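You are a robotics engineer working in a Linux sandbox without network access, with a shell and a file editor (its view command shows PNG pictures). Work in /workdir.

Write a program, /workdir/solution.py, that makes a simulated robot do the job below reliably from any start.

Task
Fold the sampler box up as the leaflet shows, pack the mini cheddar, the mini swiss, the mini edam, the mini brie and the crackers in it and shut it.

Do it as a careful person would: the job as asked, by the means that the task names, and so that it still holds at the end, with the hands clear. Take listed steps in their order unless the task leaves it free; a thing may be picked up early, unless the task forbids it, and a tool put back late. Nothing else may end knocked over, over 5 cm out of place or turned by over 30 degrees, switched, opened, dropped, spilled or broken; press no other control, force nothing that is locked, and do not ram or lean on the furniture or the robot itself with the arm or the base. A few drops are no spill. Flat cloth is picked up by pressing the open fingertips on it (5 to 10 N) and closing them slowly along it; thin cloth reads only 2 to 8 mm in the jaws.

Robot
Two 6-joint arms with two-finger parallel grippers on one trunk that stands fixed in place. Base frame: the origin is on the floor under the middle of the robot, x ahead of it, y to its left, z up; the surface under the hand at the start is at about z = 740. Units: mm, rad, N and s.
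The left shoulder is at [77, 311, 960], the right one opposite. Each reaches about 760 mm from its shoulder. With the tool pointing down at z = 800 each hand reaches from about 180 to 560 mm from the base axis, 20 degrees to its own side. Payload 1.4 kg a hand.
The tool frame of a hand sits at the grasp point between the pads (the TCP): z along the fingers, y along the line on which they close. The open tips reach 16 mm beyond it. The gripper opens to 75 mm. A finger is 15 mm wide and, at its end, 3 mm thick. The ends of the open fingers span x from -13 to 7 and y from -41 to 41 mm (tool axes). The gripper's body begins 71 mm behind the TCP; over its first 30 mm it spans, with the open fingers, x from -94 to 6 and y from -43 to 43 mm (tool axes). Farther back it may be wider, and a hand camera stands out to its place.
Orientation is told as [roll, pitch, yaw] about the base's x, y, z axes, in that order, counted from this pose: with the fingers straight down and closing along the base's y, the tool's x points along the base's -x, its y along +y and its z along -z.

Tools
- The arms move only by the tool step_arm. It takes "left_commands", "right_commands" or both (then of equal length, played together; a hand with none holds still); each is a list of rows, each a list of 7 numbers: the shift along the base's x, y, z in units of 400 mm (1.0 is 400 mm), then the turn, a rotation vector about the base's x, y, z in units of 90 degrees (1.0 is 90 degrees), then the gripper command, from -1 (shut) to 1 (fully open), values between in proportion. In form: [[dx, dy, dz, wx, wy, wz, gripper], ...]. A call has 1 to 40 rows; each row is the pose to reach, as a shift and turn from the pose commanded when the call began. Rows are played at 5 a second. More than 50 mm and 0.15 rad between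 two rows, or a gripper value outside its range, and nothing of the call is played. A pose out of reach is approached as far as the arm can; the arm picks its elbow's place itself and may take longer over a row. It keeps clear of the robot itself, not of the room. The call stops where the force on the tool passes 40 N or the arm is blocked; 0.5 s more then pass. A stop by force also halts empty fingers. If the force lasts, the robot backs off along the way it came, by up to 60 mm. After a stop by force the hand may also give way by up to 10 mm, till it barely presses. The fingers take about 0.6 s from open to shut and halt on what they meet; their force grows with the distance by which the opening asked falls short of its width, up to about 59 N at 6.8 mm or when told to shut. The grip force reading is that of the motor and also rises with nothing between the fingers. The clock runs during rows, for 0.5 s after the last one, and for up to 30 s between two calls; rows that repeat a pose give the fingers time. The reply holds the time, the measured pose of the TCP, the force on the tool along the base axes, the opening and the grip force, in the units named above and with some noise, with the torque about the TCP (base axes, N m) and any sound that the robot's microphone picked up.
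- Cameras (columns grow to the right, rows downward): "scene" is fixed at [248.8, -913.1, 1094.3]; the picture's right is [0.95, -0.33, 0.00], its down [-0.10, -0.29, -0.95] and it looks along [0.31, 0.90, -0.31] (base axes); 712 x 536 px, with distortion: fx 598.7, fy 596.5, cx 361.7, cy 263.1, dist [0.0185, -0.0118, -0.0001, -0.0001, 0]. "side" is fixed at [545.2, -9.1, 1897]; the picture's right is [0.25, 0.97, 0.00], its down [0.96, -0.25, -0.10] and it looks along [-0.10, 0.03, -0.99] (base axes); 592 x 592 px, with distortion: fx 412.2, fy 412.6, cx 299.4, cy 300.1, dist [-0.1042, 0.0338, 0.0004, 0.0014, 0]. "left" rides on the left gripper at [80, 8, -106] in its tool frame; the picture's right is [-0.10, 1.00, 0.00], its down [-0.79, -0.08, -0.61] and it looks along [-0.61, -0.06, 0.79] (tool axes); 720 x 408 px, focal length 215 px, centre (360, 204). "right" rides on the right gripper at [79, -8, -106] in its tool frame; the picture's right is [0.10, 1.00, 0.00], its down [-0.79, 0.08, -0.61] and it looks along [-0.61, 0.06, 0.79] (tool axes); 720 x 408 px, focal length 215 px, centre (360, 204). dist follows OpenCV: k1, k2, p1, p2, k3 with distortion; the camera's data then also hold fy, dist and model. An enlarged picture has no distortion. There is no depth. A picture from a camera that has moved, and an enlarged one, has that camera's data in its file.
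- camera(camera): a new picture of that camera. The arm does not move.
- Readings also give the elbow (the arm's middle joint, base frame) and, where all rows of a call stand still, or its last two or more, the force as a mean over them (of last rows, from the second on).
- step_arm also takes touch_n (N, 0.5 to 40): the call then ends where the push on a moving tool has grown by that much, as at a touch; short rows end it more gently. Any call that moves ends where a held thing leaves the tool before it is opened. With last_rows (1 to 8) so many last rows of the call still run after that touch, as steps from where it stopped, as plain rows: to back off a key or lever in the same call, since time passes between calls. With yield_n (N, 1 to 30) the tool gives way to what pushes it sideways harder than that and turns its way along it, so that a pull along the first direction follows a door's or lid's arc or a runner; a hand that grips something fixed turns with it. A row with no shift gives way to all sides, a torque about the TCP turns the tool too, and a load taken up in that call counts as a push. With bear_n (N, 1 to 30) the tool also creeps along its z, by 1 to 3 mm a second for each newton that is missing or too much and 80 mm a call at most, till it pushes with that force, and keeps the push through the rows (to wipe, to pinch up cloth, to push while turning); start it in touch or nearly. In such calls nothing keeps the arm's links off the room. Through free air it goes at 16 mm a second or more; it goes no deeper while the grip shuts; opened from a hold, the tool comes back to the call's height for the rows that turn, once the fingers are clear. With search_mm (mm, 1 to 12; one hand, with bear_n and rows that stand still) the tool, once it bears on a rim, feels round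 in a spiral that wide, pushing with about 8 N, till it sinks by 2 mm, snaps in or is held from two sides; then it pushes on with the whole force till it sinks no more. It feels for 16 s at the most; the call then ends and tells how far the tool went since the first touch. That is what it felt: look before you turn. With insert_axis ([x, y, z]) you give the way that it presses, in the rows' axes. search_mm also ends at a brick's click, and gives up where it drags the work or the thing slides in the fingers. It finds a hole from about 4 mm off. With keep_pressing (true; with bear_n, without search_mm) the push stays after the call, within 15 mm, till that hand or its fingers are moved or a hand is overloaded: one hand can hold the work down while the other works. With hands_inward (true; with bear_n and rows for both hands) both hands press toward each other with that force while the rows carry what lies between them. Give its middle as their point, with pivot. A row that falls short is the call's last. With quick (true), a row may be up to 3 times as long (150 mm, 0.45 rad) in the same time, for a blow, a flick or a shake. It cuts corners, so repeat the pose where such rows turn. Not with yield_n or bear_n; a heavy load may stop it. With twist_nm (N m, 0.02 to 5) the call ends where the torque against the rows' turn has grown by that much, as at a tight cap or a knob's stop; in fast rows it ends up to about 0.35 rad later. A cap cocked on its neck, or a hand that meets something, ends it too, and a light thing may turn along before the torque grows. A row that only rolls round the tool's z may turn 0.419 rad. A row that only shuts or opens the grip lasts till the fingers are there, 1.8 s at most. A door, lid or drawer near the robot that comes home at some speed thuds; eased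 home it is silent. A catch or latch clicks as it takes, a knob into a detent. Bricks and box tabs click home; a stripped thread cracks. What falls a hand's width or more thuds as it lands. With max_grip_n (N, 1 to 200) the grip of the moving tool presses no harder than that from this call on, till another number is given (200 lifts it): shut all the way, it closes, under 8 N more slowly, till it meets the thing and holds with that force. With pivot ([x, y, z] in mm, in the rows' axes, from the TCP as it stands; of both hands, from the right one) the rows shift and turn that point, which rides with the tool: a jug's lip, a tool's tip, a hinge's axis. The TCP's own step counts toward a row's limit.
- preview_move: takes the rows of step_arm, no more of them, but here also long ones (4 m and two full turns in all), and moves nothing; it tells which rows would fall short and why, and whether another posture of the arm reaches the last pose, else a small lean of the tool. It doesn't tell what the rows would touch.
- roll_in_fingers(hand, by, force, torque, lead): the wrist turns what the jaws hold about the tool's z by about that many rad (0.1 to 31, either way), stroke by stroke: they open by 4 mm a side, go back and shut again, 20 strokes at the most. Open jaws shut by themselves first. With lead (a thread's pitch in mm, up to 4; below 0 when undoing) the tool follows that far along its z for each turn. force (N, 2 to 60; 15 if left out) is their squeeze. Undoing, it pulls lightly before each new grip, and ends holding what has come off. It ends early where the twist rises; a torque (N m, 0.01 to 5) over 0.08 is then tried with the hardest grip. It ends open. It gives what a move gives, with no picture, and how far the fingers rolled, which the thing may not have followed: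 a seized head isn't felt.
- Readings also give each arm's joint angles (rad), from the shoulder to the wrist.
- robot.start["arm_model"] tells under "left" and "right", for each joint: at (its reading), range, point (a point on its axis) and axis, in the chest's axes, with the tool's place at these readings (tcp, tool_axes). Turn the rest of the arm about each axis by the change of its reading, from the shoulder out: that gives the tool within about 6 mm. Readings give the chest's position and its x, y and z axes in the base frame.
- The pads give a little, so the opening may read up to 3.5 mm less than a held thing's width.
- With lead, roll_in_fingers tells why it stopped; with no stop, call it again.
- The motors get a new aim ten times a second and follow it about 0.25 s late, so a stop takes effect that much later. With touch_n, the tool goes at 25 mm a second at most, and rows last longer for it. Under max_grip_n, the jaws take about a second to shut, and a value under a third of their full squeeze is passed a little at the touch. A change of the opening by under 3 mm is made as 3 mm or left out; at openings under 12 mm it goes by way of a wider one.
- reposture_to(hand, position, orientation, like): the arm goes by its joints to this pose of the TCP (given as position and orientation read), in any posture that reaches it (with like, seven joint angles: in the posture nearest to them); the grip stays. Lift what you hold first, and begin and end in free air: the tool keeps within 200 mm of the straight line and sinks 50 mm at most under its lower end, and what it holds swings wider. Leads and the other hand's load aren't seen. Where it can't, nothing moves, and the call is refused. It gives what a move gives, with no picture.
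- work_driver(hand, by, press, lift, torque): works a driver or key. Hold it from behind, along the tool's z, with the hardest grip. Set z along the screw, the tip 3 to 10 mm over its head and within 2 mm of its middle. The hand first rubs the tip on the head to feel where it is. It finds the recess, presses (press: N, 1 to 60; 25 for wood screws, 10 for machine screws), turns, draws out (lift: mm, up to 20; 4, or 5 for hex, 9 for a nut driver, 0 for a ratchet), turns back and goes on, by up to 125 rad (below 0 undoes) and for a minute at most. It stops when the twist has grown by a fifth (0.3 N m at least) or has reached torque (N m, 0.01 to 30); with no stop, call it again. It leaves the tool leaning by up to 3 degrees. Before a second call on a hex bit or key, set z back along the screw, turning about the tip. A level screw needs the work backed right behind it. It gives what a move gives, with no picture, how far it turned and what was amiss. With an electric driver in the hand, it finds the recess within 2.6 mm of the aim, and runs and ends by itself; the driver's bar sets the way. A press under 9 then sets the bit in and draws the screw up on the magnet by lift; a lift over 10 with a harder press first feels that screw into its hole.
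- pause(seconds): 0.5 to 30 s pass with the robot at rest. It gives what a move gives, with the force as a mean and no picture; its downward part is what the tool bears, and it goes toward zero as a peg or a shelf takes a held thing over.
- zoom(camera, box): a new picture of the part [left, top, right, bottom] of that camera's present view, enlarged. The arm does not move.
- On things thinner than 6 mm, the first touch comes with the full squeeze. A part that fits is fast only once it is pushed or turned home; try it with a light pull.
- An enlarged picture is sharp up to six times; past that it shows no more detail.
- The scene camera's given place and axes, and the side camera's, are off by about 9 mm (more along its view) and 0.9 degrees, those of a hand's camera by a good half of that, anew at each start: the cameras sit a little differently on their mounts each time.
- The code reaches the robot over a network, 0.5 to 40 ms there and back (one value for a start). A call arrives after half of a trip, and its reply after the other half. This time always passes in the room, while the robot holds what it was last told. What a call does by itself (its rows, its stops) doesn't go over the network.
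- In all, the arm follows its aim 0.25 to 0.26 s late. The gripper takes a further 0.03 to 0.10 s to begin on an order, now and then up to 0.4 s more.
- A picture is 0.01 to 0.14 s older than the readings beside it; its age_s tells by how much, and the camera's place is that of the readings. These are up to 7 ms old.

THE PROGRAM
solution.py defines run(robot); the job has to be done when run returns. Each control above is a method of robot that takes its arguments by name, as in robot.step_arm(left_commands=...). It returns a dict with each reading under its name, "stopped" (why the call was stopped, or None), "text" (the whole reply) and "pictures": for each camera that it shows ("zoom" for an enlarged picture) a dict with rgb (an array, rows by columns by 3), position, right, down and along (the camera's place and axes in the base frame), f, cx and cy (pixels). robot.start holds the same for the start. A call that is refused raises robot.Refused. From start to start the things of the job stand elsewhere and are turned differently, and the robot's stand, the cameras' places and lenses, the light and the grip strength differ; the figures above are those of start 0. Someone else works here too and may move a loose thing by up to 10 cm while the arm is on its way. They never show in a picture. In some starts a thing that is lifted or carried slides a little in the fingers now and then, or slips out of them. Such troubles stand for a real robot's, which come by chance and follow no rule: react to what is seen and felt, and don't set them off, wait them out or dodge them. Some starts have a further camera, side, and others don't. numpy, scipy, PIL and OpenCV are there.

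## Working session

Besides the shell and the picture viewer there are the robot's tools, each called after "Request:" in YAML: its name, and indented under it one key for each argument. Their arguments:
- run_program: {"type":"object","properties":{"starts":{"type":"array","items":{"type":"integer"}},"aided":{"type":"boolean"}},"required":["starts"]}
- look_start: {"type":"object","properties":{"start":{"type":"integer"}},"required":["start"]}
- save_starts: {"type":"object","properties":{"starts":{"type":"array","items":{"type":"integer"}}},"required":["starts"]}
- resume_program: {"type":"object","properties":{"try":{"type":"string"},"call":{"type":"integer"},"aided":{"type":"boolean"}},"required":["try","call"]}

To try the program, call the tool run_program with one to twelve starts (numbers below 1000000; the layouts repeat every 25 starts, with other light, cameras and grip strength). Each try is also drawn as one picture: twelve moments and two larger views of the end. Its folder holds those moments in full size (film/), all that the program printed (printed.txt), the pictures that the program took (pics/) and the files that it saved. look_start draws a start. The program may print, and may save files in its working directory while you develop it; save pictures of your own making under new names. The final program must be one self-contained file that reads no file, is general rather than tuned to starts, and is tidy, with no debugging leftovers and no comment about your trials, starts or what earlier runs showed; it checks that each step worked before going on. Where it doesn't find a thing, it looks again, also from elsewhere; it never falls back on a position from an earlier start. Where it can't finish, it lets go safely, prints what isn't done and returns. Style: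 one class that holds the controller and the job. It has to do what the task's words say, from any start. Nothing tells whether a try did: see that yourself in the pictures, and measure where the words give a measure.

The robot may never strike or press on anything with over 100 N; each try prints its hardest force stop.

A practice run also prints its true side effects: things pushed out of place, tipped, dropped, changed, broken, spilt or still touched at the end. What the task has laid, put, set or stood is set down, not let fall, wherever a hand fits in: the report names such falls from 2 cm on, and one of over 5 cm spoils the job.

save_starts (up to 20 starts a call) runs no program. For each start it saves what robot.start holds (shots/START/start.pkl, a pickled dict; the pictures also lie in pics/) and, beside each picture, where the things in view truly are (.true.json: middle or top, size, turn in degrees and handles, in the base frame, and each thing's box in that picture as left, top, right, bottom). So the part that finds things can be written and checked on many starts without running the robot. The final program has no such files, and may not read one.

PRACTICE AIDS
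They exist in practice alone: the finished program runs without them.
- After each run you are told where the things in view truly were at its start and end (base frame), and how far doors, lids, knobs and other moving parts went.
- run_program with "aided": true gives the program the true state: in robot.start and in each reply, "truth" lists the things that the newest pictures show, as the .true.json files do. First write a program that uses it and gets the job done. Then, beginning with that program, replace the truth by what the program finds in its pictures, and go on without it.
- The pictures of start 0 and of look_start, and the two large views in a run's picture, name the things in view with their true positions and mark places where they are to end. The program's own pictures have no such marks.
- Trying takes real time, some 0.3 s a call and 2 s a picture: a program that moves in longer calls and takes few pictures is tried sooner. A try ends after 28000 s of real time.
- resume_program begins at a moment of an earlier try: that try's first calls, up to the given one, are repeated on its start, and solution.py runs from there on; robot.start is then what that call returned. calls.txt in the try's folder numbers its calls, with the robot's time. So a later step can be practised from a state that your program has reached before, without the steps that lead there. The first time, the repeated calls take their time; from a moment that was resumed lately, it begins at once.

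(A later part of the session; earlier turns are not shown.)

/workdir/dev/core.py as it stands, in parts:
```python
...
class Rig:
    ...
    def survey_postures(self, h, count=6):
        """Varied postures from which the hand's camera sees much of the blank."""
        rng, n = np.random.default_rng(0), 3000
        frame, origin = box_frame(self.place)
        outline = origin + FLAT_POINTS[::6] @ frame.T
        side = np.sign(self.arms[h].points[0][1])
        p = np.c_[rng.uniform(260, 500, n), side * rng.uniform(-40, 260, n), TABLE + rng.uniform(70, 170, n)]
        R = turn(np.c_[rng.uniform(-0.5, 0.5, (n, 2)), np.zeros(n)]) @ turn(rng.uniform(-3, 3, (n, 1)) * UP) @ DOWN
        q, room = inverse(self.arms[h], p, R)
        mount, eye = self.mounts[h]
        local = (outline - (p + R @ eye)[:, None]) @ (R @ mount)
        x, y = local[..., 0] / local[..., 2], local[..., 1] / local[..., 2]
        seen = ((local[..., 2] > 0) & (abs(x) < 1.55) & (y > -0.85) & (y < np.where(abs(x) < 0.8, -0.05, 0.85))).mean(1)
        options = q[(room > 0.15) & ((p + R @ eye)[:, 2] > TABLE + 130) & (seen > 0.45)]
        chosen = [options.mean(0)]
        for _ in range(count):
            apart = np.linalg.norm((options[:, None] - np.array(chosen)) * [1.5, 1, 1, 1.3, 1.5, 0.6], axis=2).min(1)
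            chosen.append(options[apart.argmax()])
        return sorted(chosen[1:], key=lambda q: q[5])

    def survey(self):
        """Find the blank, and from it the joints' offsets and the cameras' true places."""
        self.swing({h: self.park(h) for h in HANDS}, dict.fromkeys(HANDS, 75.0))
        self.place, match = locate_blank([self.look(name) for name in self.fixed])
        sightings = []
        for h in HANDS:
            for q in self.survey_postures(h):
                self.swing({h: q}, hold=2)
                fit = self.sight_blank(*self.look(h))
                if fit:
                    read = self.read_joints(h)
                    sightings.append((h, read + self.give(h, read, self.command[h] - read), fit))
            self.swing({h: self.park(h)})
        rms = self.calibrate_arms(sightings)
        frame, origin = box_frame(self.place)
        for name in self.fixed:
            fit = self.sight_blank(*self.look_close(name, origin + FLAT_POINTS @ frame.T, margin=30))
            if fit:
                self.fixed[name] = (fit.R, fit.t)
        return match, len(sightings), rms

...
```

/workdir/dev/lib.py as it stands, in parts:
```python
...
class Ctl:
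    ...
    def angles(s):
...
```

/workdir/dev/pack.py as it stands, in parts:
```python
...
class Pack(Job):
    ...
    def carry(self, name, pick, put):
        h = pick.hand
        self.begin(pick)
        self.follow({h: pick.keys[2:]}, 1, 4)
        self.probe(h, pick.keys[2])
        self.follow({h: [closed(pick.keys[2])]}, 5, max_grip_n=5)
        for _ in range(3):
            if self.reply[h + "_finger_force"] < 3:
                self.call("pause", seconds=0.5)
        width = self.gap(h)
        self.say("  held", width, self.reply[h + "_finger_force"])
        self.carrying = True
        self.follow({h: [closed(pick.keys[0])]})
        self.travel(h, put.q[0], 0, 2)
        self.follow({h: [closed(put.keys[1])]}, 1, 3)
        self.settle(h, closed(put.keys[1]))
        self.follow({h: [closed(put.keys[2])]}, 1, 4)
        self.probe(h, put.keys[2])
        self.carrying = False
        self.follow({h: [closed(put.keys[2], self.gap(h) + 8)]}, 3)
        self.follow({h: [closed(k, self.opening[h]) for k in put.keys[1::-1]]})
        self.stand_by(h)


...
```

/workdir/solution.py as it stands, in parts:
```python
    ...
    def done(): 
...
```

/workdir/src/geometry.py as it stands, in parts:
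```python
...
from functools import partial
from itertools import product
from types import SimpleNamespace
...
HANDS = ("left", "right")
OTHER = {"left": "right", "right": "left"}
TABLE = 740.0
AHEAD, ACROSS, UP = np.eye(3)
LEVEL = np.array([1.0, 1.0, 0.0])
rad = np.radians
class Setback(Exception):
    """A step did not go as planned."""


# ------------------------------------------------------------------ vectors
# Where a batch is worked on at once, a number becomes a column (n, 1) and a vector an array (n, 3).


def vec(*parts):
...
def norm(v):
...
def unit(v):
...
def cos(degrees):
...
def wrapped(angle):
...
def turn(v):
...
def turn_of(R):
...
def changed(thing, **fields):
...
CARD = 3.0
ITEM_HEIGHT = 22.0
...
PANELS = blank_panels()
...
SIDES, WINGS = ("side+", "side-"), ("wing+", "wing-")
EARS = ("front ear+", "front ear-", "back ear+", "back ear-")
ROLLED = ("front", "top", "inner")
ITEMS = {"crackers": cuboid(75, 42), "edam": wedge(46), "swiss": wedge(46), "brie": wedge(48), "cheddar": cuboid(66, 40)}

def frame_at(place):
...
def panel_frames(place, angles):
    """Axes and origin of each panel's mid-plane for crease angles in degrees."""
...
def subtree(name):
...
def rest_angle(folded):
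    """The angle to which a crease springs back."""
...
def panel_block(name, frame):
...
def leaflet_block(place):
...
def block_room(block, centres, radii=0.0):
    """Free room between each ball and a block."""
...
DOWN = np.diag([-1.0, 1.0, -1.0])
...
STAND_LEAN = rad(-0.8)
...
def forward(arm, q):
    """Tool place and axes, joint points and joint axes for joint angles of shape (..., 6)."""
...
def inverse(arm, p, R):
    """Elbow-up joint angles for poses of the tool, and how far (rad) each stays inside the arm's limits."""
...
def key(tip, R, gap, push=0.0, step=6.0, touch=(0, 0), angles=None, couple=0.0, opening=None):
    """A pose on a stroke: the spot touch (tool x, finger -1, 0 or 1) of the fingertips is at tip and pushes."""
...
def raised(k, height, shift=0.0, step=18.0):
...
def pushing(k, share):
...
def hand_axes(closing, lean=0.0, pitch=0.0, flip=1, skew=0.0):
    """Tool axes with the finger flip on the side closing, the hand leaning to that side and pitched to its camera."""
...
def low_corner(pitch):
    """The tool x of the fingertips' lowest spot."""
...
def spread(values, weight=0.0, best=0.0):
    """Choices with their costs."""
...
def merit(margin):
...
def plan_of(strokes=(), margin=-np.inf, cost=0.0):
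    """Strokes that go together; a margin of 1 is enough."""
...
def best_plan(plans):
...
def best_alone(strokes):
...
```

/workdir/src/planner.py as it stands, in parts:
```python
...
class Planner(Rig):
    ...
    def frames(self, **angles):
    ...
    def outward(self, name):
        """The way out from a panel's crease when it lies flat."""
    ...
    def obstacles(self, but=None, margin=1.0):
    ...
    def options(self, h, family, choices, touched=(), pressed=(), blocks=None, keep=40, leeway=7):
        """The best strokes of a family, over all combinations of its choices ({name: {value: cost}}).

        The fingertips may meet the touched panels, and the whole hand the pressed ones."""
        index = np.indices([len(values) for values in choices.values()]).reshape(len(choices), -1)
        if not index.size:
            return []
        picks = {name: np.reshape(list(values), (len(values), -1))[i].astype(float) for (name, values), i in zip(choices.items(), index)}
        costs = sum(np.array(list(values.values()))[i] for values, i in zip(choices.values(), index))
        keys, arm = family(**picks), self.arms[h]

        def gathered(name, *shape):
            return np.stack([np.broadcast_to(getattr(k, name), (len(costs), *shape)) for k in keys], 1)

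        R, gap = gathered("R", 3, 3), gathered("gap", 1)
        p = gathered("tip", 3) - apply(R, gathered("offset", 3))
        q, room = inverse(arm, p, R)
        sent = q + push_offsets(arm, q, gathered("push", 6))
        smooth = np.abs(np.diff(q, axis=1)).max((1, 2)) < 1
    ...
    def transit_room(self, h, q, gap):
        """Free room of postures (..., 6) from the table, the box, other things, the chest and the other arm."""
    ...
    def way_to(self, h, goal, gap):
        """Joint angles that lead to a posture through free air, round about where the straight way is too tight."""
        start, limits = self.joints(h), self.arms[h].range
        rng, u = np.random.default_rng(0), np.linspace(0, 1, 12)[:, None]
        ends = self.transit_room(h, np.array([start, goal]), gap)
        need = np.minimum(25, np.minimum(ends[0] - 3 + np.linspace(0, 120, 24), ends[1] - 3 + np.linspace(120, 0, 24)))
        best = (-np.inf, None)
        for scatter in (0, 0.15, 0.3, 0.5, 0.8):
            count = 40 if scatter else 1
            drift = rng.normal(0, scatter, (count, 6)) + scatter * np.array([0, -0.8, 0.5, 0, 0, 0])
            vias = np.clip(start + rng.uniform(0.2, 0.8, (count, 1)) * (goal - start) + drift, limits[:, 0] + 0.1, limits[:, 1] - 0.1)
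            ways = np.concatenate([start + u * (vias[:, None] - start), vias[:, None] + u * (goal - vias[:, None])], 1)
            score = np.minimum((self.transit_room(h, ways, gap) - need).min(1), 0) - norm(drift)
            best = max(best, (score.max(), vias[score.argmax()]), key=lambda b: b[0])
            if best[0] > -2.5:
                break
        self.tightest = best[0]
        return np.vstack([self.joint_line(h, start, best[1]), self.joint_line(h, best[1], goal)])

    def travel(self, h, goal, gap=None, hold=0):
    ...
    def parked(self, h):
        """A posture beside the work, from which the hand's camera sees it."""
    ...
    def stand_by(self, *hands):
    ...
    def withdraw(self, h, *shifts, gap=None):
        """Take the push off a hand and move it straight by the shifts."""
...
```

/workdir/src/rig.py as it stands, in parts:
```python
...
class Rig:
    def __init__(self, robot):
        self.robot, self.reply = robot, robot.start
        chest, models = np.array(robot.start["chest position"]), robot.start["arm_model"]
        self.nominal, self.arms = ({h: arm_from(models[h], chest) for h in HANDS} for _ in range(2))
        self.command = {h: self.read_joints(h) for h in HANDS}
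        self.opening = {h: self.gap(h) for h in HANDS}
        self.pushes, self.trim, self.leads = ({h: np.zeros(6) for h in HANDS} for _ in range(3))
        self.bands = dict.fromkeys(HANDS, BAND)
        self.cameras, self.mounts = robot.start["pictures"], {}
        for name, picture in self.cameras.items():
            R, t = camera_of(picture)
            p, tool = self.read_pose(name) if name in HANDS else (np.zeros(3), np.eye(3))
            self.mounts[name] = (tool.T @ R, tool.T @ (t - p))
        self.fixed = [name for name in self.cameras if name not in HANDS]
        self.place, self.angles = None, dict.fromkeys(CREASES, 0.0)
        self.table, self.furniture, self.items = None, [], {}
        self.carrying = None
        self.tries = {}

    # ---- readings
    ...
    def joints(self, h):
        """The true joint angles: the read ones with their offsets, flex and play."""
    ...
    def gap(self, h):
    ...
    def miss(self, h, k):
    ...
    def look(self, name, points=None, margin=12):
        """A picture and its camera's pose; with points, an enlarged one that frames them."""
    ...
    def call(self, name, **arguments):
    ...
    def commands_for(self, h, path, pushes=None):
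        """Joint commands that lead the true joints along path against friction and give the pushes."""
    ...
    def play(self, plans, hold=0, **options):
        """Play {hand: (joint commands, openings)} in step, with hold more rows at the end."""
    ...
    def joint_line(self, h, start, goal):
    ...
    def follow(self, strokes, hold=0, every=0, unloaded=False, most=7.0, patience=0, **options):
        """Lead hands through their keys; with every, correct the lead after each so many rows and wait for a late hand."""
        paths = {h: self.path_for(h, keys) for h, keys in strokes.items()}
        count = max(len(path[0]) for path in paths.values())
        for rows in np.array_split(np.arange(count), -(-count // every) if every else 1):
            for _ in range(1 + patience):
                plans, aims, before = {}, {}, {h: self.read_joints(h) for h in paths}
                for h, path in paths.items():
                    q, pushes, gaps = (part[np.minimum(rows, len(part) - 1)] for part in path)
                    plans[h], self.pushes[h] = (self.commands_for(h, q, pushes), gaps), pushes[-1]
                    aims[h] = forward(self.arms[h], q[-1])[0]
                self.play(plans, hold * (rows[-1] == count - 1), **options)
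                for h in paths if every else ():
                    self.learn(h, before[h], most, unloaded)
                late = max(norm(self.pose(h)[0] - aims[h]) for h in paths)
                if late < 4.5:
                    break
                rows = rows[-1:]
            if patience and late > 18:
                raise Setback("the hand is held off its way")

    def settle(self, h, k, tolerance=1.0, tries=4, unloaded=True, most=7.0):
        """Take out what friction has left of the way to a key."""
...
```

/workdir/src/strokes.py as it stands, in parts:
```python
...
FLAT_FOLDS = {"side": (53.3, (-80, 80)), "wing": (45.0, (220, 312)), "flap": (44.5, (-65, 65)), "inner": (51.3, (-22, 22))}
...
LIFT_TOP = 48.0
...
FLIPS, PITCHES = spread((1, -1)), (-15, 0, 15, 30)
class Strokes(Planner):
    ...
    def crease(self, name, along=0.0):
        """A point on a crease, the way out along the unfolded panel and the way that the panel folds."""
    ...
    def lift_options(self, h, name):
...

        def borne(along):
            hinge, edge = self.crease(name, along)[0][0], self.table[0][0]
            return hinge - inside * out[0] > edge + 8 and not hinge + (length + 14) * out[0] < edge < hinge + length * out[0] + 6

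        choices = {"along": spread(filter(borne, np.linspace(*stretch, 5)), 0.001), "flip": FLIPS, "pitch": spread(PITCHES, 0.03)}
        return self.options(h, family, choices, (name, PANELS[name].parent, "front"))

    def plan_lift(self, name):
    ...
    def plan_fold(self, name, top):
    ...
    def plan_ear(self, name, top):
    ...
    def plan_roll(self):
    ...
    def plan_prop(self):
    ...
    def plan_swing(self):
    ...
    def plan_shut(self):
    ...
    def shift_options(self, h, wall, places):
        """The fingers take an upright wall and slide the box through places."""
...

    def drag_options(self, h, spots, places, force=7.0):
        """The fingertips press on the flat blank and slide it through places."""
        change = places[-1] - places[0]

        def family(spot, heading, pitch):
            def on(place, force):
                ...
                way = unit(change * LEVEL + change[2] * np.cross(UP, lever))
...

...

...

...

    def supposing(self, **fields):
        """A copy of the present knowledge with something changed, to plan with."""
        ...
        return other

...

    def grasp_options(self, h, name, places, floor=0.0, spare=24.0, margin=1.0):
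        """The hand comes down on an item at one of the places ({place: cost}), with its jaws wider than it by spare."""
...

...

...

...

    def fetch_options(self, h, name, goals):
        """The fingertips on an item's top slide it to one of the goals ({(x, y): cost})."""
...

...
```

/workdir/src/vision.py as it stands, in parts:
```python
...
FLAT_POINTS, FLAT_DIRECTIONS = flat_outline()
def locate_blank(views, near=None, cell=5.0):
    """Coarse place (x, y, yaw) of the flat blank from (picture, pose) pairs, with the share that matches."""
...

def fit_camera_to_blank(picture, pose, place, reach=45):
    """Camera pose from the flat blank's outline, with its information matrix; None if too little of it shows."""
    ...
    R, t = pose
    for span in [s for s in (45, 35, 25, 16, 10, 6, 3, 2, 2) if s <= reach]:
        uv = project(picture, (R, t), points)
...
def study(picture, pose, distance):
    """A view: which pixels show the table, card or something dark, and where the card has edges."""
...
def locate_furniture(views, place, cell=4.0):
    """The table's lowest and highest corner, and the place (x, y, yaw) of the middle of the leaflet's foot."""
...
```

```bash
cd /workdir/src; python - <<'E'
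s=open('strokes.py').read()
a,b=s.index("    def drag_options"),s.index("    def supposing")
s=s[:a]+'''    def standing_walls(self):
        return ["front"] if self.latched() else [side for side in SIDES if self.angles[side] > 65]

    def latched(self):
        return abs(self.angles["front"] - 90) < 7 and self.angles["top"] + self.angles["inner"] > 168

    def plan_shift(self, places):
        return best_alone(stroke for h in HANDS for wall in self.standing_walls() for stroke in self.shift_options(h, wall, places))

'''+s[b:]
s=s.replace('''        def borne(along):
            hinge, edge = self.crease(name, along)[0][0], self.table[0][0]
            return hinge - inside * out[0] > edge + 8 and not hinge + (length + 14) * out[0] < edge < hinge + length * out[0] + 6

        choices = {"along": spread(filter(borne, np.linspace(*stretch, 5)), 0.001), "flip": FLIPS, "pitch": spread(PITCHES, 0.03)}
''','''        def cost(along):
            """The inner finger needs the table under it, and the outer one must not catch on the table's edge."""
            hinge, edge = self.crease(name, along)[0][0], self.table[0][0]
            caught = hinge + (length + 18) * out[0] < edge < hinge + length * out[0] + 6
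            return 0.001 * abs(along) + 2.5 * caught + 5 * (hinge - inside * out[0] < edge + 8)

        choices = {"along": {along: cost(along) for along in np.linspace(*stretch, 5)}, "flip": FLIPS, "pitch": spread(PITCHES, 0.03)}
''')
a,b=s.index("    def grasp_options"),s.index("    def fetch_options")
s=s[:a]+'''    def grasp_options(self, h, name, places, grips, height, floor=0.0, spare=24.0, margin=1.0):
        """The hand comes down on an item at one of the places, with its jaws wider than it by spare."""
        item = ITEMS[name]

        def family(place, grip):
            (axes, origin), flip, pitch = frame_at(place), grip[:, :1], grip[:, 1:]
            R, corner = hand_axes(axes[..., 1], 0, pitch, flip), low_corner(pitch)
            point = origin + axes[..., 0] * item.grip + UP * (floor + 5) + R[..., 0] * (corner + 2) + R[..., 2] * LEVEL * 7 / cos(pitch)
            down = key(point, R, item.width + spare, step=10, touch=(corner, 0))
            return [raised(down, height), raised(down, 28, step=14), down]

        return self.options(h, family, {"place": places, "grip": grips}, ("base",), blocks=self.obstacles(name, margin))

    def plan_move(self, name, places, **how):
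        """The best grasp and set-down, by either hand, that bring an item to one of the places ({place: cost})."""
        grips, plans = {(flip, pitch): 0.015 * abs(pitch) for flip in (1, -1) for pitch in (-30, -15, 0, 15, 28, 38, 47)}, []
        for h in HANDS:
            picks = {tuple(o.pick["grip"]): o for o in self.grasp_options(h, name, {tuple(self.items[name]): 0}, grips, 60)}
            for put in self.grasp_options(h, name, places, {grip: o.cost + 4 - merit(min(o.margin, 1)) for grip, o in picks.items()}, **how):
                pick = picks[tuple(put.pick["grip"])]
                plans.append(plan_of([pick, put], min(pick.margin, put.margin), pick.cost + places[tuple(put.pick["place"])]))
        return best_plan(plans)

'''+s[b:]
open('strokes.py','w').write(s)
s=open('planner.py').read()
s=s.replace("        keys, arm = family(**picks), self.arms[h]\n","        costs = costs + self.whim * self.chance.uniform(0, 1, len(costs))\n        keys, arm = family(**picks), self.arms[h]\n")
s=s.replace("rng, u = np.random.default_rng(0), np.linspace(0, 1, 12)[:, None]","u = np.linspace(0, 1, 12)[:, None]").replace("rng.normal","self.chance.normal").replace("rng.uniform","self.chance.uniform")
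open('planner.py','w').write(s)
s=open('rig.py').read()
s=s.replace("        self.carrying = None\n        self.tries = {}\n","        self.carrying, self.working = None, HANDS[0]\n        self.tries, self.whim, self.chance = {}, 0.0, np.random.default_rng(0)\n")
open('rig.py','w').write(s)
E
cat > sight.py <<'E'
from strokes import *


class Sight(Strokes):
    # ---- calibration

    def survey(self):
        """Find the blank, and from it the joints' offsets and the cameras' true places."""
        for _ in range(4):
            self.find_blank()
            before = self.sight_blank(self.fixed[-1])
            sightings = []
            for h in HANDS:
                for q in self.survey_postures(h):
                    with suppress(Setback):
                        self.travel(h, q, 75.0, 2)
                        sightings.append((h, self.joints(h) - self.arms[h].offset, self.sight_blank(h, close=False)))
                self.stand_by(h)
            after = self.sight_blank(self.fixed[-1])
            origin = frame_at(self.place)[1]
            if before and after and norm((origin - before.t) @ before.R - (origin - after.t) @ after.R) < 2.5:
                if self.calibrate_arms([sighting for sighting in sightings if sighting[2]]):
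                    break
        else:
            raise Setback("the cameras could not be calibrated")
        for name in self.fixed:
            fit = self.sight_blank(name)
            if fit:
                self.mounts[name] = (fit.R, fit.t)
        self.find_furniture()

    def find_blank(self):
        for h in HANDS:
            self.play({h: (self.commands_for(h, self.joint_line(h, self.joints(h), self.parked(h))), 75.0)}, 1)
        self.place, match = locate_blank([self.look(name) for name in self.fixed])
        if match < 0.5:
            self.place, match = locate_blank([self.look(name) for name in self.cameras])
        self.find_furniture()

    def find_furniture(self):
        names = self.fixed if len(self.fixed) > 1 else self.cameras
        self.table, leaflet = locate_furniture([self.view(name) for name in names], self.place)
        self.furniture = [] if leaflet is None else [leaflet_block(leaflet)]

    def survey_postures(self, h, count=7, n=3000):
        """Varied postures from which the hand's camera sees much of the blank."""
        axes, origin = frame_at(self.place)
        side, draw = np.sign(self.arms[h].points[0][1]), partial(self.chance.uniform, size=(n, 1))
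        p = vec(draw(260, 500), side * draw(-40, 260), TABLE + draw(80, 170))
        R = turn(vec(draw(-0.5, 0.5), draw(-0.5, 0.5), 0)) @ turn(draw(-3, 3) * UP) @ DOWN
        q, room = inverse(self.arms[h], p, R)
        eye = p + R @ self.mounts[h][1]
        x, y, z = np.moveaxis((origin + FLAT_POINTS[::6] @ axes.T - eye[:, None]) @ (R @ self.mounts[h][0]), -1, 0)
        seen = ((abs(x) < 1.55 * z) & (y > -0.85 * z) & (y < np.where(abs(x) < 0.8 * z, -0.05, 0.85) * z)).mean(1)
        options = q[(room > 0.15) & (eye[:, 2] > TABLE + 130) & (seen > 0.45)]
        options = options[self.transit_room(h, options, 75.0) > 40]
        chosen = [options.mean(0)]
        for _ in range(count):
            chosen.append(options[norm((options[:, None] - np.array(chosen)) * [1.5, 1, 1, 1.3, 1.5, 0.6]).min(1).argmax()])
        return sorted(chosen[1:], key=lambda q: q[5])

    def sight_blank(self, name, close=True):
        """Where a camera must be for the flat blank to lie at its supposed place."""
        axes, origin = frame_at(self.place)
        picture, pose = self.look(name, origin + FLAT_POINTS @ axes.T if close else None, 30)
        seen, _ = locate_blank([(picture, pose)], near=self.place)
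        fit = fit_camera_to_blank(picture, pose, seen)
        if fit:
            spin = axes @ frame_at(seen)[0].T
            both = np.kron(np.eye(2), spin)
            return changed(fit, R=spin @ fit.R, t=spin @ (fit.t - frame_at(seen)[1]) + origin, information=both @ fit.information @ both.T)

    def calibrate_arms(self, sightings):
        """Fit the blank's place, the joints' offsets, the stands and the cameras' mounts; odd sightings are left out."""
        origin = frame_at(self.place)[1]
        scatter = np.diag([0.4 ** 2] * 3 + [rad(0.15) ** 2] * 3)
        scales = np.r_[40, 40, rad(4), np.tile(np.r_[rad([0.7, 1.3, 1.0, 2, 1.5, 2.5]), 3, 3, 3, rad([0.35] * 3), 7, 3, 3, rad([0.2, 0.4])], 2)]

        def unpack(x, h):
            own, foot = x[3 + 17 * HANDS.index(h):][:17], self.arms[h].points[0]
            lean = turn(vec(own[15], own[16] + STAND_LEAN, 0))
            return (changed(self.arms[h], offset=own[:6], stand=(lean, foot + own[12:15] - lean @ foot)),
                    (turn(own[9:12]) @ self.mounts[h][0], self.mounts[h][1] + own[6:9]))

        def misfit(scaled):
            x, out = scaled * scales, [scaled]
            spin, models = turn(UP * x[2]), {h: unpack(x, h) for h in HANDS}
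            for (h, q, fit), root in zip(sightings, roots):
                arm, (R, t) = models[h]
                p, tool = forward(arm, q + arm.offset)[:2]
                seen = spin @ (fit.t - origin) + origin + x[:3] * LEVEL
                out.append(root @ np.r_[p + tool @ t - seen, turn_of(tool @ R @ (spin @ fit.R).T)])
            return np.concatenate(out)

        while all(sum(sighting[0] == h for sighting in sightings) >= 4 for h in HANDS):
            roots = [np.linalg.cholesky(np.linalg.inv(scatter + 4 * np.linalg.inv(fit.information))).T for _, _, fit in sightings]
            result = least_squares(misfit, np.zeros(len(scales)), loss="soft_l1", f_scale=2.0)
            self.errors = errors = norm(result.fun[len(scales):].reshape(-1, 6))
            if errors.max() < 7:
                x = result.x * scales
                self.place = self.place + x[:3]
                for h in HANDS:
                    self.arms[h], self.mounts[h] = unpack(x, h)
                return True
            del sightings[errors.argmax()]
        return False

    # ---- watching

    def view(self, name, points=None):
        picture, pose = self.look(name, points)
        return study(picture, pose, norm(pose[1] - frame_at(self.place)[1]))

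    def box_corners(self, margin=25.0):
        points = np.vstack([t + np.c_[PANELS[name].outline, np.zeros(len(PANELS[name].outline))] @ R.T for name, (R, t) in self.frames().items()])
        return np.vstack([points + margin * shift for shift in (AHEAD, -AHEAD, ACROSS, -ACROSS, UP)])
E
cat > job.py <<'E'
from sight import *

ENOUGH = 0.85


class Job(Sight):
    # ---- carrying strokes out

    def arrive(self, stroke, item=None):
        """Bring the hand over the work, and see that the work is still where it was."""
        self.working = stroke.hand
        self.travel(stroke.hand, stroke.q[0], stroke.keys[0].gap, 2)
        self.confirm(item)

    def approach(self, stroke):
        """From over the work to the stroke's second key, just clear of it."""
        h, near = stroke.hand, stroke.keys[1]
        self.follow({h: [near]}, 1, 3)
        self.settle(h, near)
        if norm(self.miss(h, near)) > 14:
            raise Setback("the hand is held off its way")

    def begin(self, stroke, pin=None):
        self.arrive(pin or stroke)
        if pin:
            self.follow({pin.hand: pin.keys[1:]})
            self.working = stroke.hand
            self.travel(stroke.hand, stroke.q[0], stroke.keys[0].gap, 2)
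        self.approach(stroke)
        return stroke.hand, stroke.keys

    def finish(self, stroke, pin=None, **angles):
        self.angles.update(angles)
        self.stand_by(stroke.hand)
        if pin:
            self.withdraw(pin.hand, 65 * UP)
            self.stand_by(pin.hand)

    def lift(self, name, stroke):
        h, keys = self.begin(stroke)
        self.follow({h: keys[2:3]})
        for attempt in range(4):
            nip = keys[16:29] if attempt else keys[3:16]
            self.follow({h: nip[:1]}, 1)
            self.follow({h: nip[1:2]}, 4, max_grip_n=15)
            self.follow({h: nip[2:-2]})
            held = self.gap(h) > FLAT_FOLDS[name.strip("+-")][0] - 10
            self.follow({h: nip[-2:]}, 1)
            if attempt and held:
                break
        self.follow({h: keys[-1:]})
        self.finish(stroke, **{name: rest_angle(LIFT_TOP)})

    def fold(self, name, top, stroke, pin):
        h, keys = self.begin(stroke, pin)
        self.follow({h: keys[2:7]})
        self.follow({h: keys[7:-7]}, every=2, patience=2, max_grip_n=15)
        self.follow({h: keys[-7:-4]}, every=2, most=10, patience=2)
        self.settle(h, keys[-5], 2.5, 2, False, 10)
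        self.follow({h: keys[-4:]}, every=2)
        self.finish(stroke, pin, **{name: rest_angle(top)})

    def fold_ear(self, name, top, stroke, pin):
        h, keys = self.begin(stroke, pin)
        self.follow({h: keys[2:-4]}, every=2, patience=1, most=4)
        self.follow({h: keys[-4:-3]}, 3, max_grip_n=7)
        self.follow({h: keys[-3:]})
        self.finish(stroke, pin, **{name: rest_angle(top)})

    def roll(self, stroke, pin):
        h, keys = self.begin(stroke, pin)
        self.follow({h: keys[2:6]})
        self.follow({h: keys[6:9]}, every=2)
        self.follow({h: keys[9:-5]}, every=2, patience=1, max_grip_n=30)
        self.trim[h] = np.zeros(6)
        self.follow({h: keys[-5:-4]}, 3)
        self.follow({h: keys[-5:-4]}, 2, max_grip_n=12)
        for k in keys[-4:-2]:
            with suppress(Setback):
                self.follow({h: [k]}, 2)
        self.follow({h: keys[-2:]})
        self.finish(stroke, pin, front=90, top=80, inner=100)

    def prop(self, stroke, pin):
        h, keys = self.begin(stroke, pin)
        self.follow({h: keys[2:3]}, 1, 4)
        self.follow({h: keys[3:4]}, 4, max_grip_n=6)
        self.follow({h: keys[4:-2]}, every=4)
        self.follow({h: keys[-2:-1]}, 2)
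        self.follow({h: keys[-1:]})
        self.finish(stroke, pin, back=15, lid=-3)

    def swing(self, stroke, pin):
        h, keys = self.begin(stroke, pin)
        self.follow({h: keys[2:]}, every=4)
        self.finish(stroke, pin, back=32, lid=0)

    def brace(self, stroke):
        self.approach(stroke)
        self.follow({stroke.hand: stroke.keys[2:3]}, 1, 3)

    def shut(self, swing, front_brace, tuck, back_brace):
        rear, h = swing.hand, tuck.hand
        self.arrive(front_brace)
        self.brace(front_brace)
        self.travel(rear, swing.q[0], swing.keys[0].gap, 2)
        self.approach(swing)
        self.follow({rear: swing.keys[2:]}, 0, 4)
        self.angles.update(back=90, lid=58)
        self.follow({h: front_brace.keys[1::-1]})
        self.travel(h, tuck.q[0], tuck.keys[0].gap, 2)
        self.brace(tuck)
        self.withdraw(rear, -45 * swing.keys[-1].R[:, 2])
        self.travel(rear, back_brace.q[0], 0.0, 2)
        self.brace(back_brace)
        braced = back_brace.keys[-1]
        for k in tuck.keys[3:9]:
            self.follow({h: [k], rear: [pushing(braced, norm(k.push[:2]) / norm(braced.push[:2]))]}, 1, 3, most=4)
        for k in tuck.keys[9:]:
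            self.follow({h: [k]}, 1)
        self.follow({rear: back_brace.keys[1::-1]})
        self.angles.update(lid=90, flap=90)
        self.stand_by()

    def shift(self, goal, stroke):
        h, keys = self.begin(stroke)
        self.follow({h: keys[2:3]}, 1, 4)
        self.follow({h: keys[3:4]}, 4, max_grip_n=25)
        self.follow({h: keys[4:-2]}, 0, 3)
        self.settle(h, keys[-3], 1.5, 2)
        self.place = goal
        self.follow({h: keys[-2:-1]}, 2)
        self.follow({h: keys[-1:]})
        self.finish(stroke)

    def fetch(self, name, stroke):
        self.arrive(stroke, name)
        self.approach(stroke)
        self.follow({stroke.hand: stroke.keys[2:]})
        self.items[name] = np.r_[stroke.pick["goal"], self.items[name][2]]
        self.finish(stroke)

    def carry(self, name, pick, put):
        h, down = pick.hand, pick.keys[2]
        self.arrive(pick, name)
        self.approach(pick)
        self.follow({h: [down]}, 1, 4)
        self.follow({h: [changed(down, opening=0)]}, 5, max_grip_n=5)
        for _ in range(3):
            if self.reply[h + "_finger_force"] < 3:
                self.call("pause", seconds=0.5)
        if self.gap(h) < 15:
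            raise Setback(f"the {name} was missed")
        self.carrying = name
        try:
            self.follow({h: [changed(pick.keys[0], opening=0)]})
            self.set_down(name, put)
        except Setback:
            if self.carrying and self.gap(h) > 15:
                self.set_down(name, pick)
            raise
        finally:
            self.carrying = None
        self.finish(put)

    def set_down(self, name, stroke):
        h, (over, near, down) = stroke.hand, (changed(k, opening=0) for k in stroke.keys)
        self.travel(h, stroke.q[0], 0.0, 2)
        self.follow({h: [near]}, 1, 3)
        self.settle(h, near)
        self.follow({h: [down]}, 1, 4)
        self.carrying, self.items[name], opening = None, stroke.pick["place"], self.gap(h) + 8
        self.follow({h: [changed(down, opening=opening)]}, 3)
        self.follow({h: [changed(k, opening=opening) for k in (near, over)]})

    def retreat(self):
        """Let go, back out along the fingers and stand by."""
        for h in (self.working, OTHER[self.working]) * 2:
            p, R = self.pose(h)
            with suppress(Setback):
                if p[2] < TABLE + 150:
                    gripping = self.reply[h + "_finger_force"] > 2 and self.gap(h) > 1
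                    self.withdraw(h, -35 * R[:, 2], 35 * UP, gap=min(self.gap(h) + 20 * gripping, 75))
            with suppress(Setback):
                self.stand_by(h)

    # ---- deciding what to do

    def attempt(self, label, plan, action, *arguments, most=4):
        """Carry a plan out, unless it has none or has failed too often."""
        self.tries[label] = self.tries.get(label, 0) + 1
        if self.tries[label] > most:
            raise Stuck(label)
        if not plan.strokes:
            raise Setback(f"no way to {label}")
        action(*arguments, *plan.strokes)

    def panel_step(self, name, top, home):
        if self.angles[name] > 14:
            return step("fold the " + name, home, lambda job: job.plan_fold(name, top), partial(self.fold, name, top))

        def plan(job):
            lift, then = job.plan_lift(name), job.supposing(angles={**job.angles, name: 22}).plan_fold(name, top)
            return changed(min(lift, then, key=lambda p: p.score), strokes=lift.strokes)

        return step("lift the " + name, home, plan, partial(self.lift, name))

    def folding_steps(self):
        """The steps that the leaflet allows next; none once the box is folded up."""
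        a = self.angles

        def x_for(side):
            return 432 if self.outward(side)[0] < 0 else 400

        if not self.latched():
            sides = [side for side in SIDES if a[side] < 77 and all(a[ear] < 30 for ear in subtree(side)[1:])]
            ears = [ear for ear in EARS if a[ear] < 72]
            if sides:
                return [self.panel_step(side, 152, (x_for(side), 30)) for side in sides]
            if ears:
                return [step("fold the " + ear, (x_for(PANELS[ear].parent), 20), lambda job, ear=ear: job.plan_ear(ear, 175),
                             partial(self.fold_ear, ear, 175)) for ear in ears]
            if sum(a[name] for name in ROLLED) < 14:
                return [step("lift the inner wall", (432, 110), lambda job: job.plan_lift("inner"), partial(self.lift, "inner"))]
            return [step("roll the front wall", (425, 110), lambda job: job.plan_roll(), self.roll)]
        if a["back"] < 8:
            wings = [wing for wing in WINGS if a[wing] < 88]
            if wings:
                return [self.panel_step(wing, 172, (425, 110)) for wing in wings]
            if a["flap"] < 48:
                return [self.panel_step("flap", 106, (425, 110))]
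            return [step("raise the lid", (425, 110), lambda job: job.plan_prop(), self.prop)]
        if a["back"] < 24:
            return [step("fold the back wall", (425, 110), lambda job: job.plan_swing(), self.swing)]
        return []

    def home_place(self, home, dx=0.0, dy=0.0, dyaw=0.0):
        """The box square to the robot, with its lid to the side where it is now."""
        side = np.sign(self.outward("front")[1])
        return np.array([home[0] + dx, side * (home[1] + dy), self.place[2] + wrapped(np.pi * (side > 0) + rad(dyaw) - self.place[2])])

    def room_at(self, place, points):
        """Free room between points and the box at a place."""
        return np.min([block_room(panel_block(name, frame), points) for name, frame in panel_frames(place, self.angles).items()], 0)

    def fit_places(self, home):
        """Places near home where the box lies on the table and clear of the leaflet, the nearest first."""
        offsets = sorted(product((0, 14, -14, 28, -28, -42), (0, 40, -40), (0, 10, -10)), key=lambda d: norm(np.divide(d, (14, 35, 5))))
        for place in (self.home_place(home, *offset) for offset in offsets):
            corners = self.supposing(place=place).box_corners(12)
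            if place[0] > self.table[0][0] + 85 and all(block_room(block, corners).min() > 0 for block in self.furniture):
                yield place

    def is_near(self, place):
        return (np.abs(place - self.place) < (16, 40, rad(7))).all()

    def advance(self, steps):
        """Do one of the steps, or first make room for it or bring the box to where it can be done."""
        plan, chosen = max(((s.plan(self), s) for s in steps), key=lambda pair: pair[0].score)
        if plan.margin < ENOUGH or not self.is_near(self.home_place(chosen.home)):
            bare = self.supposing(items={})
            free, chosen = max(((s.plan(bare), s) for s in steps), key=lambda pair: pair[0].score)
            if self.standing_walls() and self.tries.get("make way to " + chosen.label, 0) < 3:
                best, goal = plan_of(), None
                for place in islice(self.fit_places(chosen.home), 20):
                    there = chosen.plan(bare.supposing(place=place))
                    if there.score > best.score:
                        best, goal = there, place
                    if there.margin >= ENOUGH and there.score > 1.5:
                        break
                if best.score > free.score + 0.8 or goal is not None and not self.is_near(goal):
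                    return self.bring_box(goal, "make way to " + chosen.label)
            plan = chosen.plan(self)
            if plan.margin < min(ENOUGH, free.margin - 0.15):
                tips = np.array([k.tip for stroke in free.strokes for k in stroke.keys])
                return self.set_aside(min(self.items, key=lambda name: norm(tips - frame_at(self.items[name])[1]).min()))
        self.attempt(chosen.label, plan, chosen.action)

    def bring_box(self, goal, label):
        places = np.linspace(self.place, goal, 4)
        for name in self.unpacked():
            centre = frame_at(self.items[name])[1][None] + UP * ITEM_HEIGHT / 2
            if min(self.room_at(place, centre)[0] for place in places[1:]) < 42:
                return self.set_aside(name)
        self.attempt(label, self.plan_shift(places), self.shift, goal)

    def unpacked(self):
        axes, origin = frame_at(self.place)
        return [name for name in ITEMS if name in self.items
                and not (self.latched() and (np.abs((frame_at(self.items[name])[1] - origin) @ axes) < 88).all())]

    def clear_spots(self, name, points, room):
        """Which points of the table have room for an item."""
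        points = points + UP * ITEM_HEIGHT / 2
        clear = (points[..., :2] > self.table[0] + 50).all(-1) & (points[..., :2] < self.table[1] - 50).all(-1)
        for block in self.obstacles(name):
            clear &= block_room(block, points) > room
        return clear & (self.room_at(self.place, points) > room)

    def set_aside(self, name):
        """Put an item beside the work, crosswise to the arm so that it can be taken either way round."""
        places, side = {}, np.sign(self.outward("front")[1])
        for h, radius, bearing in product(HANDS, (300, 370, 440, 500), range(-30, 70, 8)):
            foot = self.arms[h].points[0]
            heading = rad(bearing) * np.sign(foot[1])
            point = foot * LEVEL + TABLE * UP + radius * turn(UP * heading)[:, 0]
            if not -430 < side * point[1] < 390 and self.clear_spots(name, point[None], 62)[0]:
                for yaw in (60, 90, 120, -60, -90, -120):
                    places[point[0], point[1], heading + rad(yaw)] = 0.012 * abs(abs(yaw) - 90) + 0.002 * norm(point[:2] - self.items[name][:2])
        plan = self.plan_move(name, places, height=60)
        if plan.margin > 0.6:
            return self.attempt("move the " + name, plan, self.carry, name, most=6)
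        self.attempt("fetch the " + name, self.plan_fetch(name), self.fetch, name, most=5)

    def plan_fetch(self, name):
        start, strokes = frame_at(self.items[name])[1], []
        for h in HANDS:
            inward, goals = (self.arms[h].points[0] - start) * LEVEL, {}
            for way, bearing in product((50, 90, 130, 180, 230), range(-60, 61, 15)):
                path = start + np.linspace(0.3, 1, 6)[:, None] * way * turn(UP * rad(bearing)) @ unit(inward) if False else \
                    start + np.linspace(0.3, 1, 6)[:, None] * way * (turn(UP * rad(bearing)) @ unit(inward))
                if self.clear_spots(name, path, 40).all():
                    left = norm((self.arms[h].points[0] - path[-1]) * LEVEL)
                    goals[tuple(path[-1, :2])] = (0.015 * max(left - 490, 0) + 0.003 * way + 0.008 * abs(bearing)
                                                  + 1.0 * (not self.clear_spots(name, path[-1:], 65)[0]))
            strokes += self.fetch_options(h, name, goals)
        return best_alone(strokes)

    def slots(self, name):
        """Free places for an item in the box: the cheddar's is in the middle, and the wedges point to it."""
        axes, origin = frame_at(self.place)
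        near = -np.sign(axes[0, 0])
        spots = {"cheddar": [(-11 * near, 0, 0)], "crackers": [(41 * near, y, 0) for y in (48, -48)]}.get(
            name, [(41 * sx, y, 90 - 90 * sx) for sx in (1, -1) for y in (48, -48)])
        places = [(*(origin + axes @ [x, y + 1.5, 0])[:2], self.place[2] + rad(yaw + extra)) for x, y, yaw in spots for extra in ITEMS[name].turns]
        return {place: 0.0 for place in places if all(norm(other[:2] - place[:2]) > 30 for n, other in self.items.items() if n != name)}

    def pack(self, name):
        goal = next(self.fit_places((397, 0)), self.place)
        if not self.is_near(goal) and self.tries.get("make way to pack", 0) < 3:
            return self.bring_box(goal, "make way to pack")
        plan = self.plan_move(name, self.slots(name), height=85, floor=CARD, spare=8, margin=-3)
        if plan.margin > 0.6:
            return self.attempt("pack the " + name, plan, self.carry, name)
        self.set_aside(name)

    def is_shut(self):
        return self.angles["back"] > 84 and self.angles["lid"] > 84

    def work(self):
        """Do the next thing that the job needs; False once there is none."""
        self.observe()
        if self.is_shut():
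            return False
        steps = self.folding_steps()
        self.whim = 0.5 * max((self.tries.get(s.label, 0) for s in steps), default=0)
        if steps:
            self.advance(steps)
        elif self.unpacked():
            self.pack(self.unpacked()[0])
        else:
            self.advance([step("shut the lid", (405, 20), lambda job: job.plan_shut(), self.shut)])
        return True

    def run(self):
        try:
            self.survey()
            self.loop()
        except (Setback, Stuck) as reason:
            print("Not done:", reason)

    def loop(self):
        for _ in range(90):
            try:
                if not self.work():
                    return
            except Setback as setback:
                print("Setback:", setback)
                self.retreat()
        raise Stuck("too many setbacks")
E
python - <<'E'
s=open('job.py').read()
a=s.index("                path = start + np.linspace(0.3"); b=s.index("                if self.clear_spots(name, path, 40)")
s=s[:a]+"                path = start + np.linspace(0.3, 1, 6)[:, None] * way * (turn(UP * rad(bearing)) @ unit(inward))\n"+s[b:]
open('job.py','w').write(s)
s=open('geometry.py').read()
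s=s.replace('''    """A step did not go as planned."""
''','''    """A step did not go as planned."""


class Stuck(Exception):
    """The job cannot be finished."""
''').replace("import product","import islice, product")
s+='''

def step(label, home, plan, action):
    """A step of the job: home is where the box best lies for it, and plan gives the strokes for action."""
    return SimpleNamespace(label=label, home=home, plan=plan, action=action)
'''
open('geometry.py','w').write(s)
s=open('vision.py').read()
s=s.replace("def fit_camera_to_blank(picture, pose, place, reach=45):","def fit_camera_to_blank(picture, pose, place):").replace("for span in [s for s in (45, 35, 25, 16, 10, 6, 3, 2, 2) if s <= reach]:","for span in (25, 16, 10, 6, 3, 2, 2):")
open('vision.py','w').write(s)
E
df -h /workdir | tail -1; ls /workdir/runs/074_start22/pics | head -5; du -sh /workdir/runs; python - <<'E'
import json,glob
f=sorted(glob.glob('/workdir/runs/074_start22/pics/*.json'))[:2]
for x in f: print(x,open(x).read()[:700])
E
```

```text
/dev/vda        252G  3.2G   78G   4% /
1268_zoom.json
1268_zoom.png
1269_zoom.json
1269_zoom.png
1270_side.json
1.6G	/workdir/runs
/workdir/runs/074_start22/pics/1268_zoom.json {"position": [187.5, 253.9, 2190.1], "right": [-0.8313, -0.5559, 0.0], "down": [-0.5349, 0.8, -0.2718], "along": [0.1511, -0.226, -0.9624], "f": 1725.2, "cx": 382.1, "cy": 169.5, "age_s": 0.076}
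/workdir/runs/074_start22/pics/1269_zoom.json {"position": [42.1, 757.5, 1191.3], "right": [-0.8618, -0.5073, 0.0], "down": [-0.1911, 0.3247, -0.9263], "along": [0.4699, -0.7983, -0.3768], "f": 1204.0, "cx": 251.4, "cy": 108.9, "age_s": 0.119}
```

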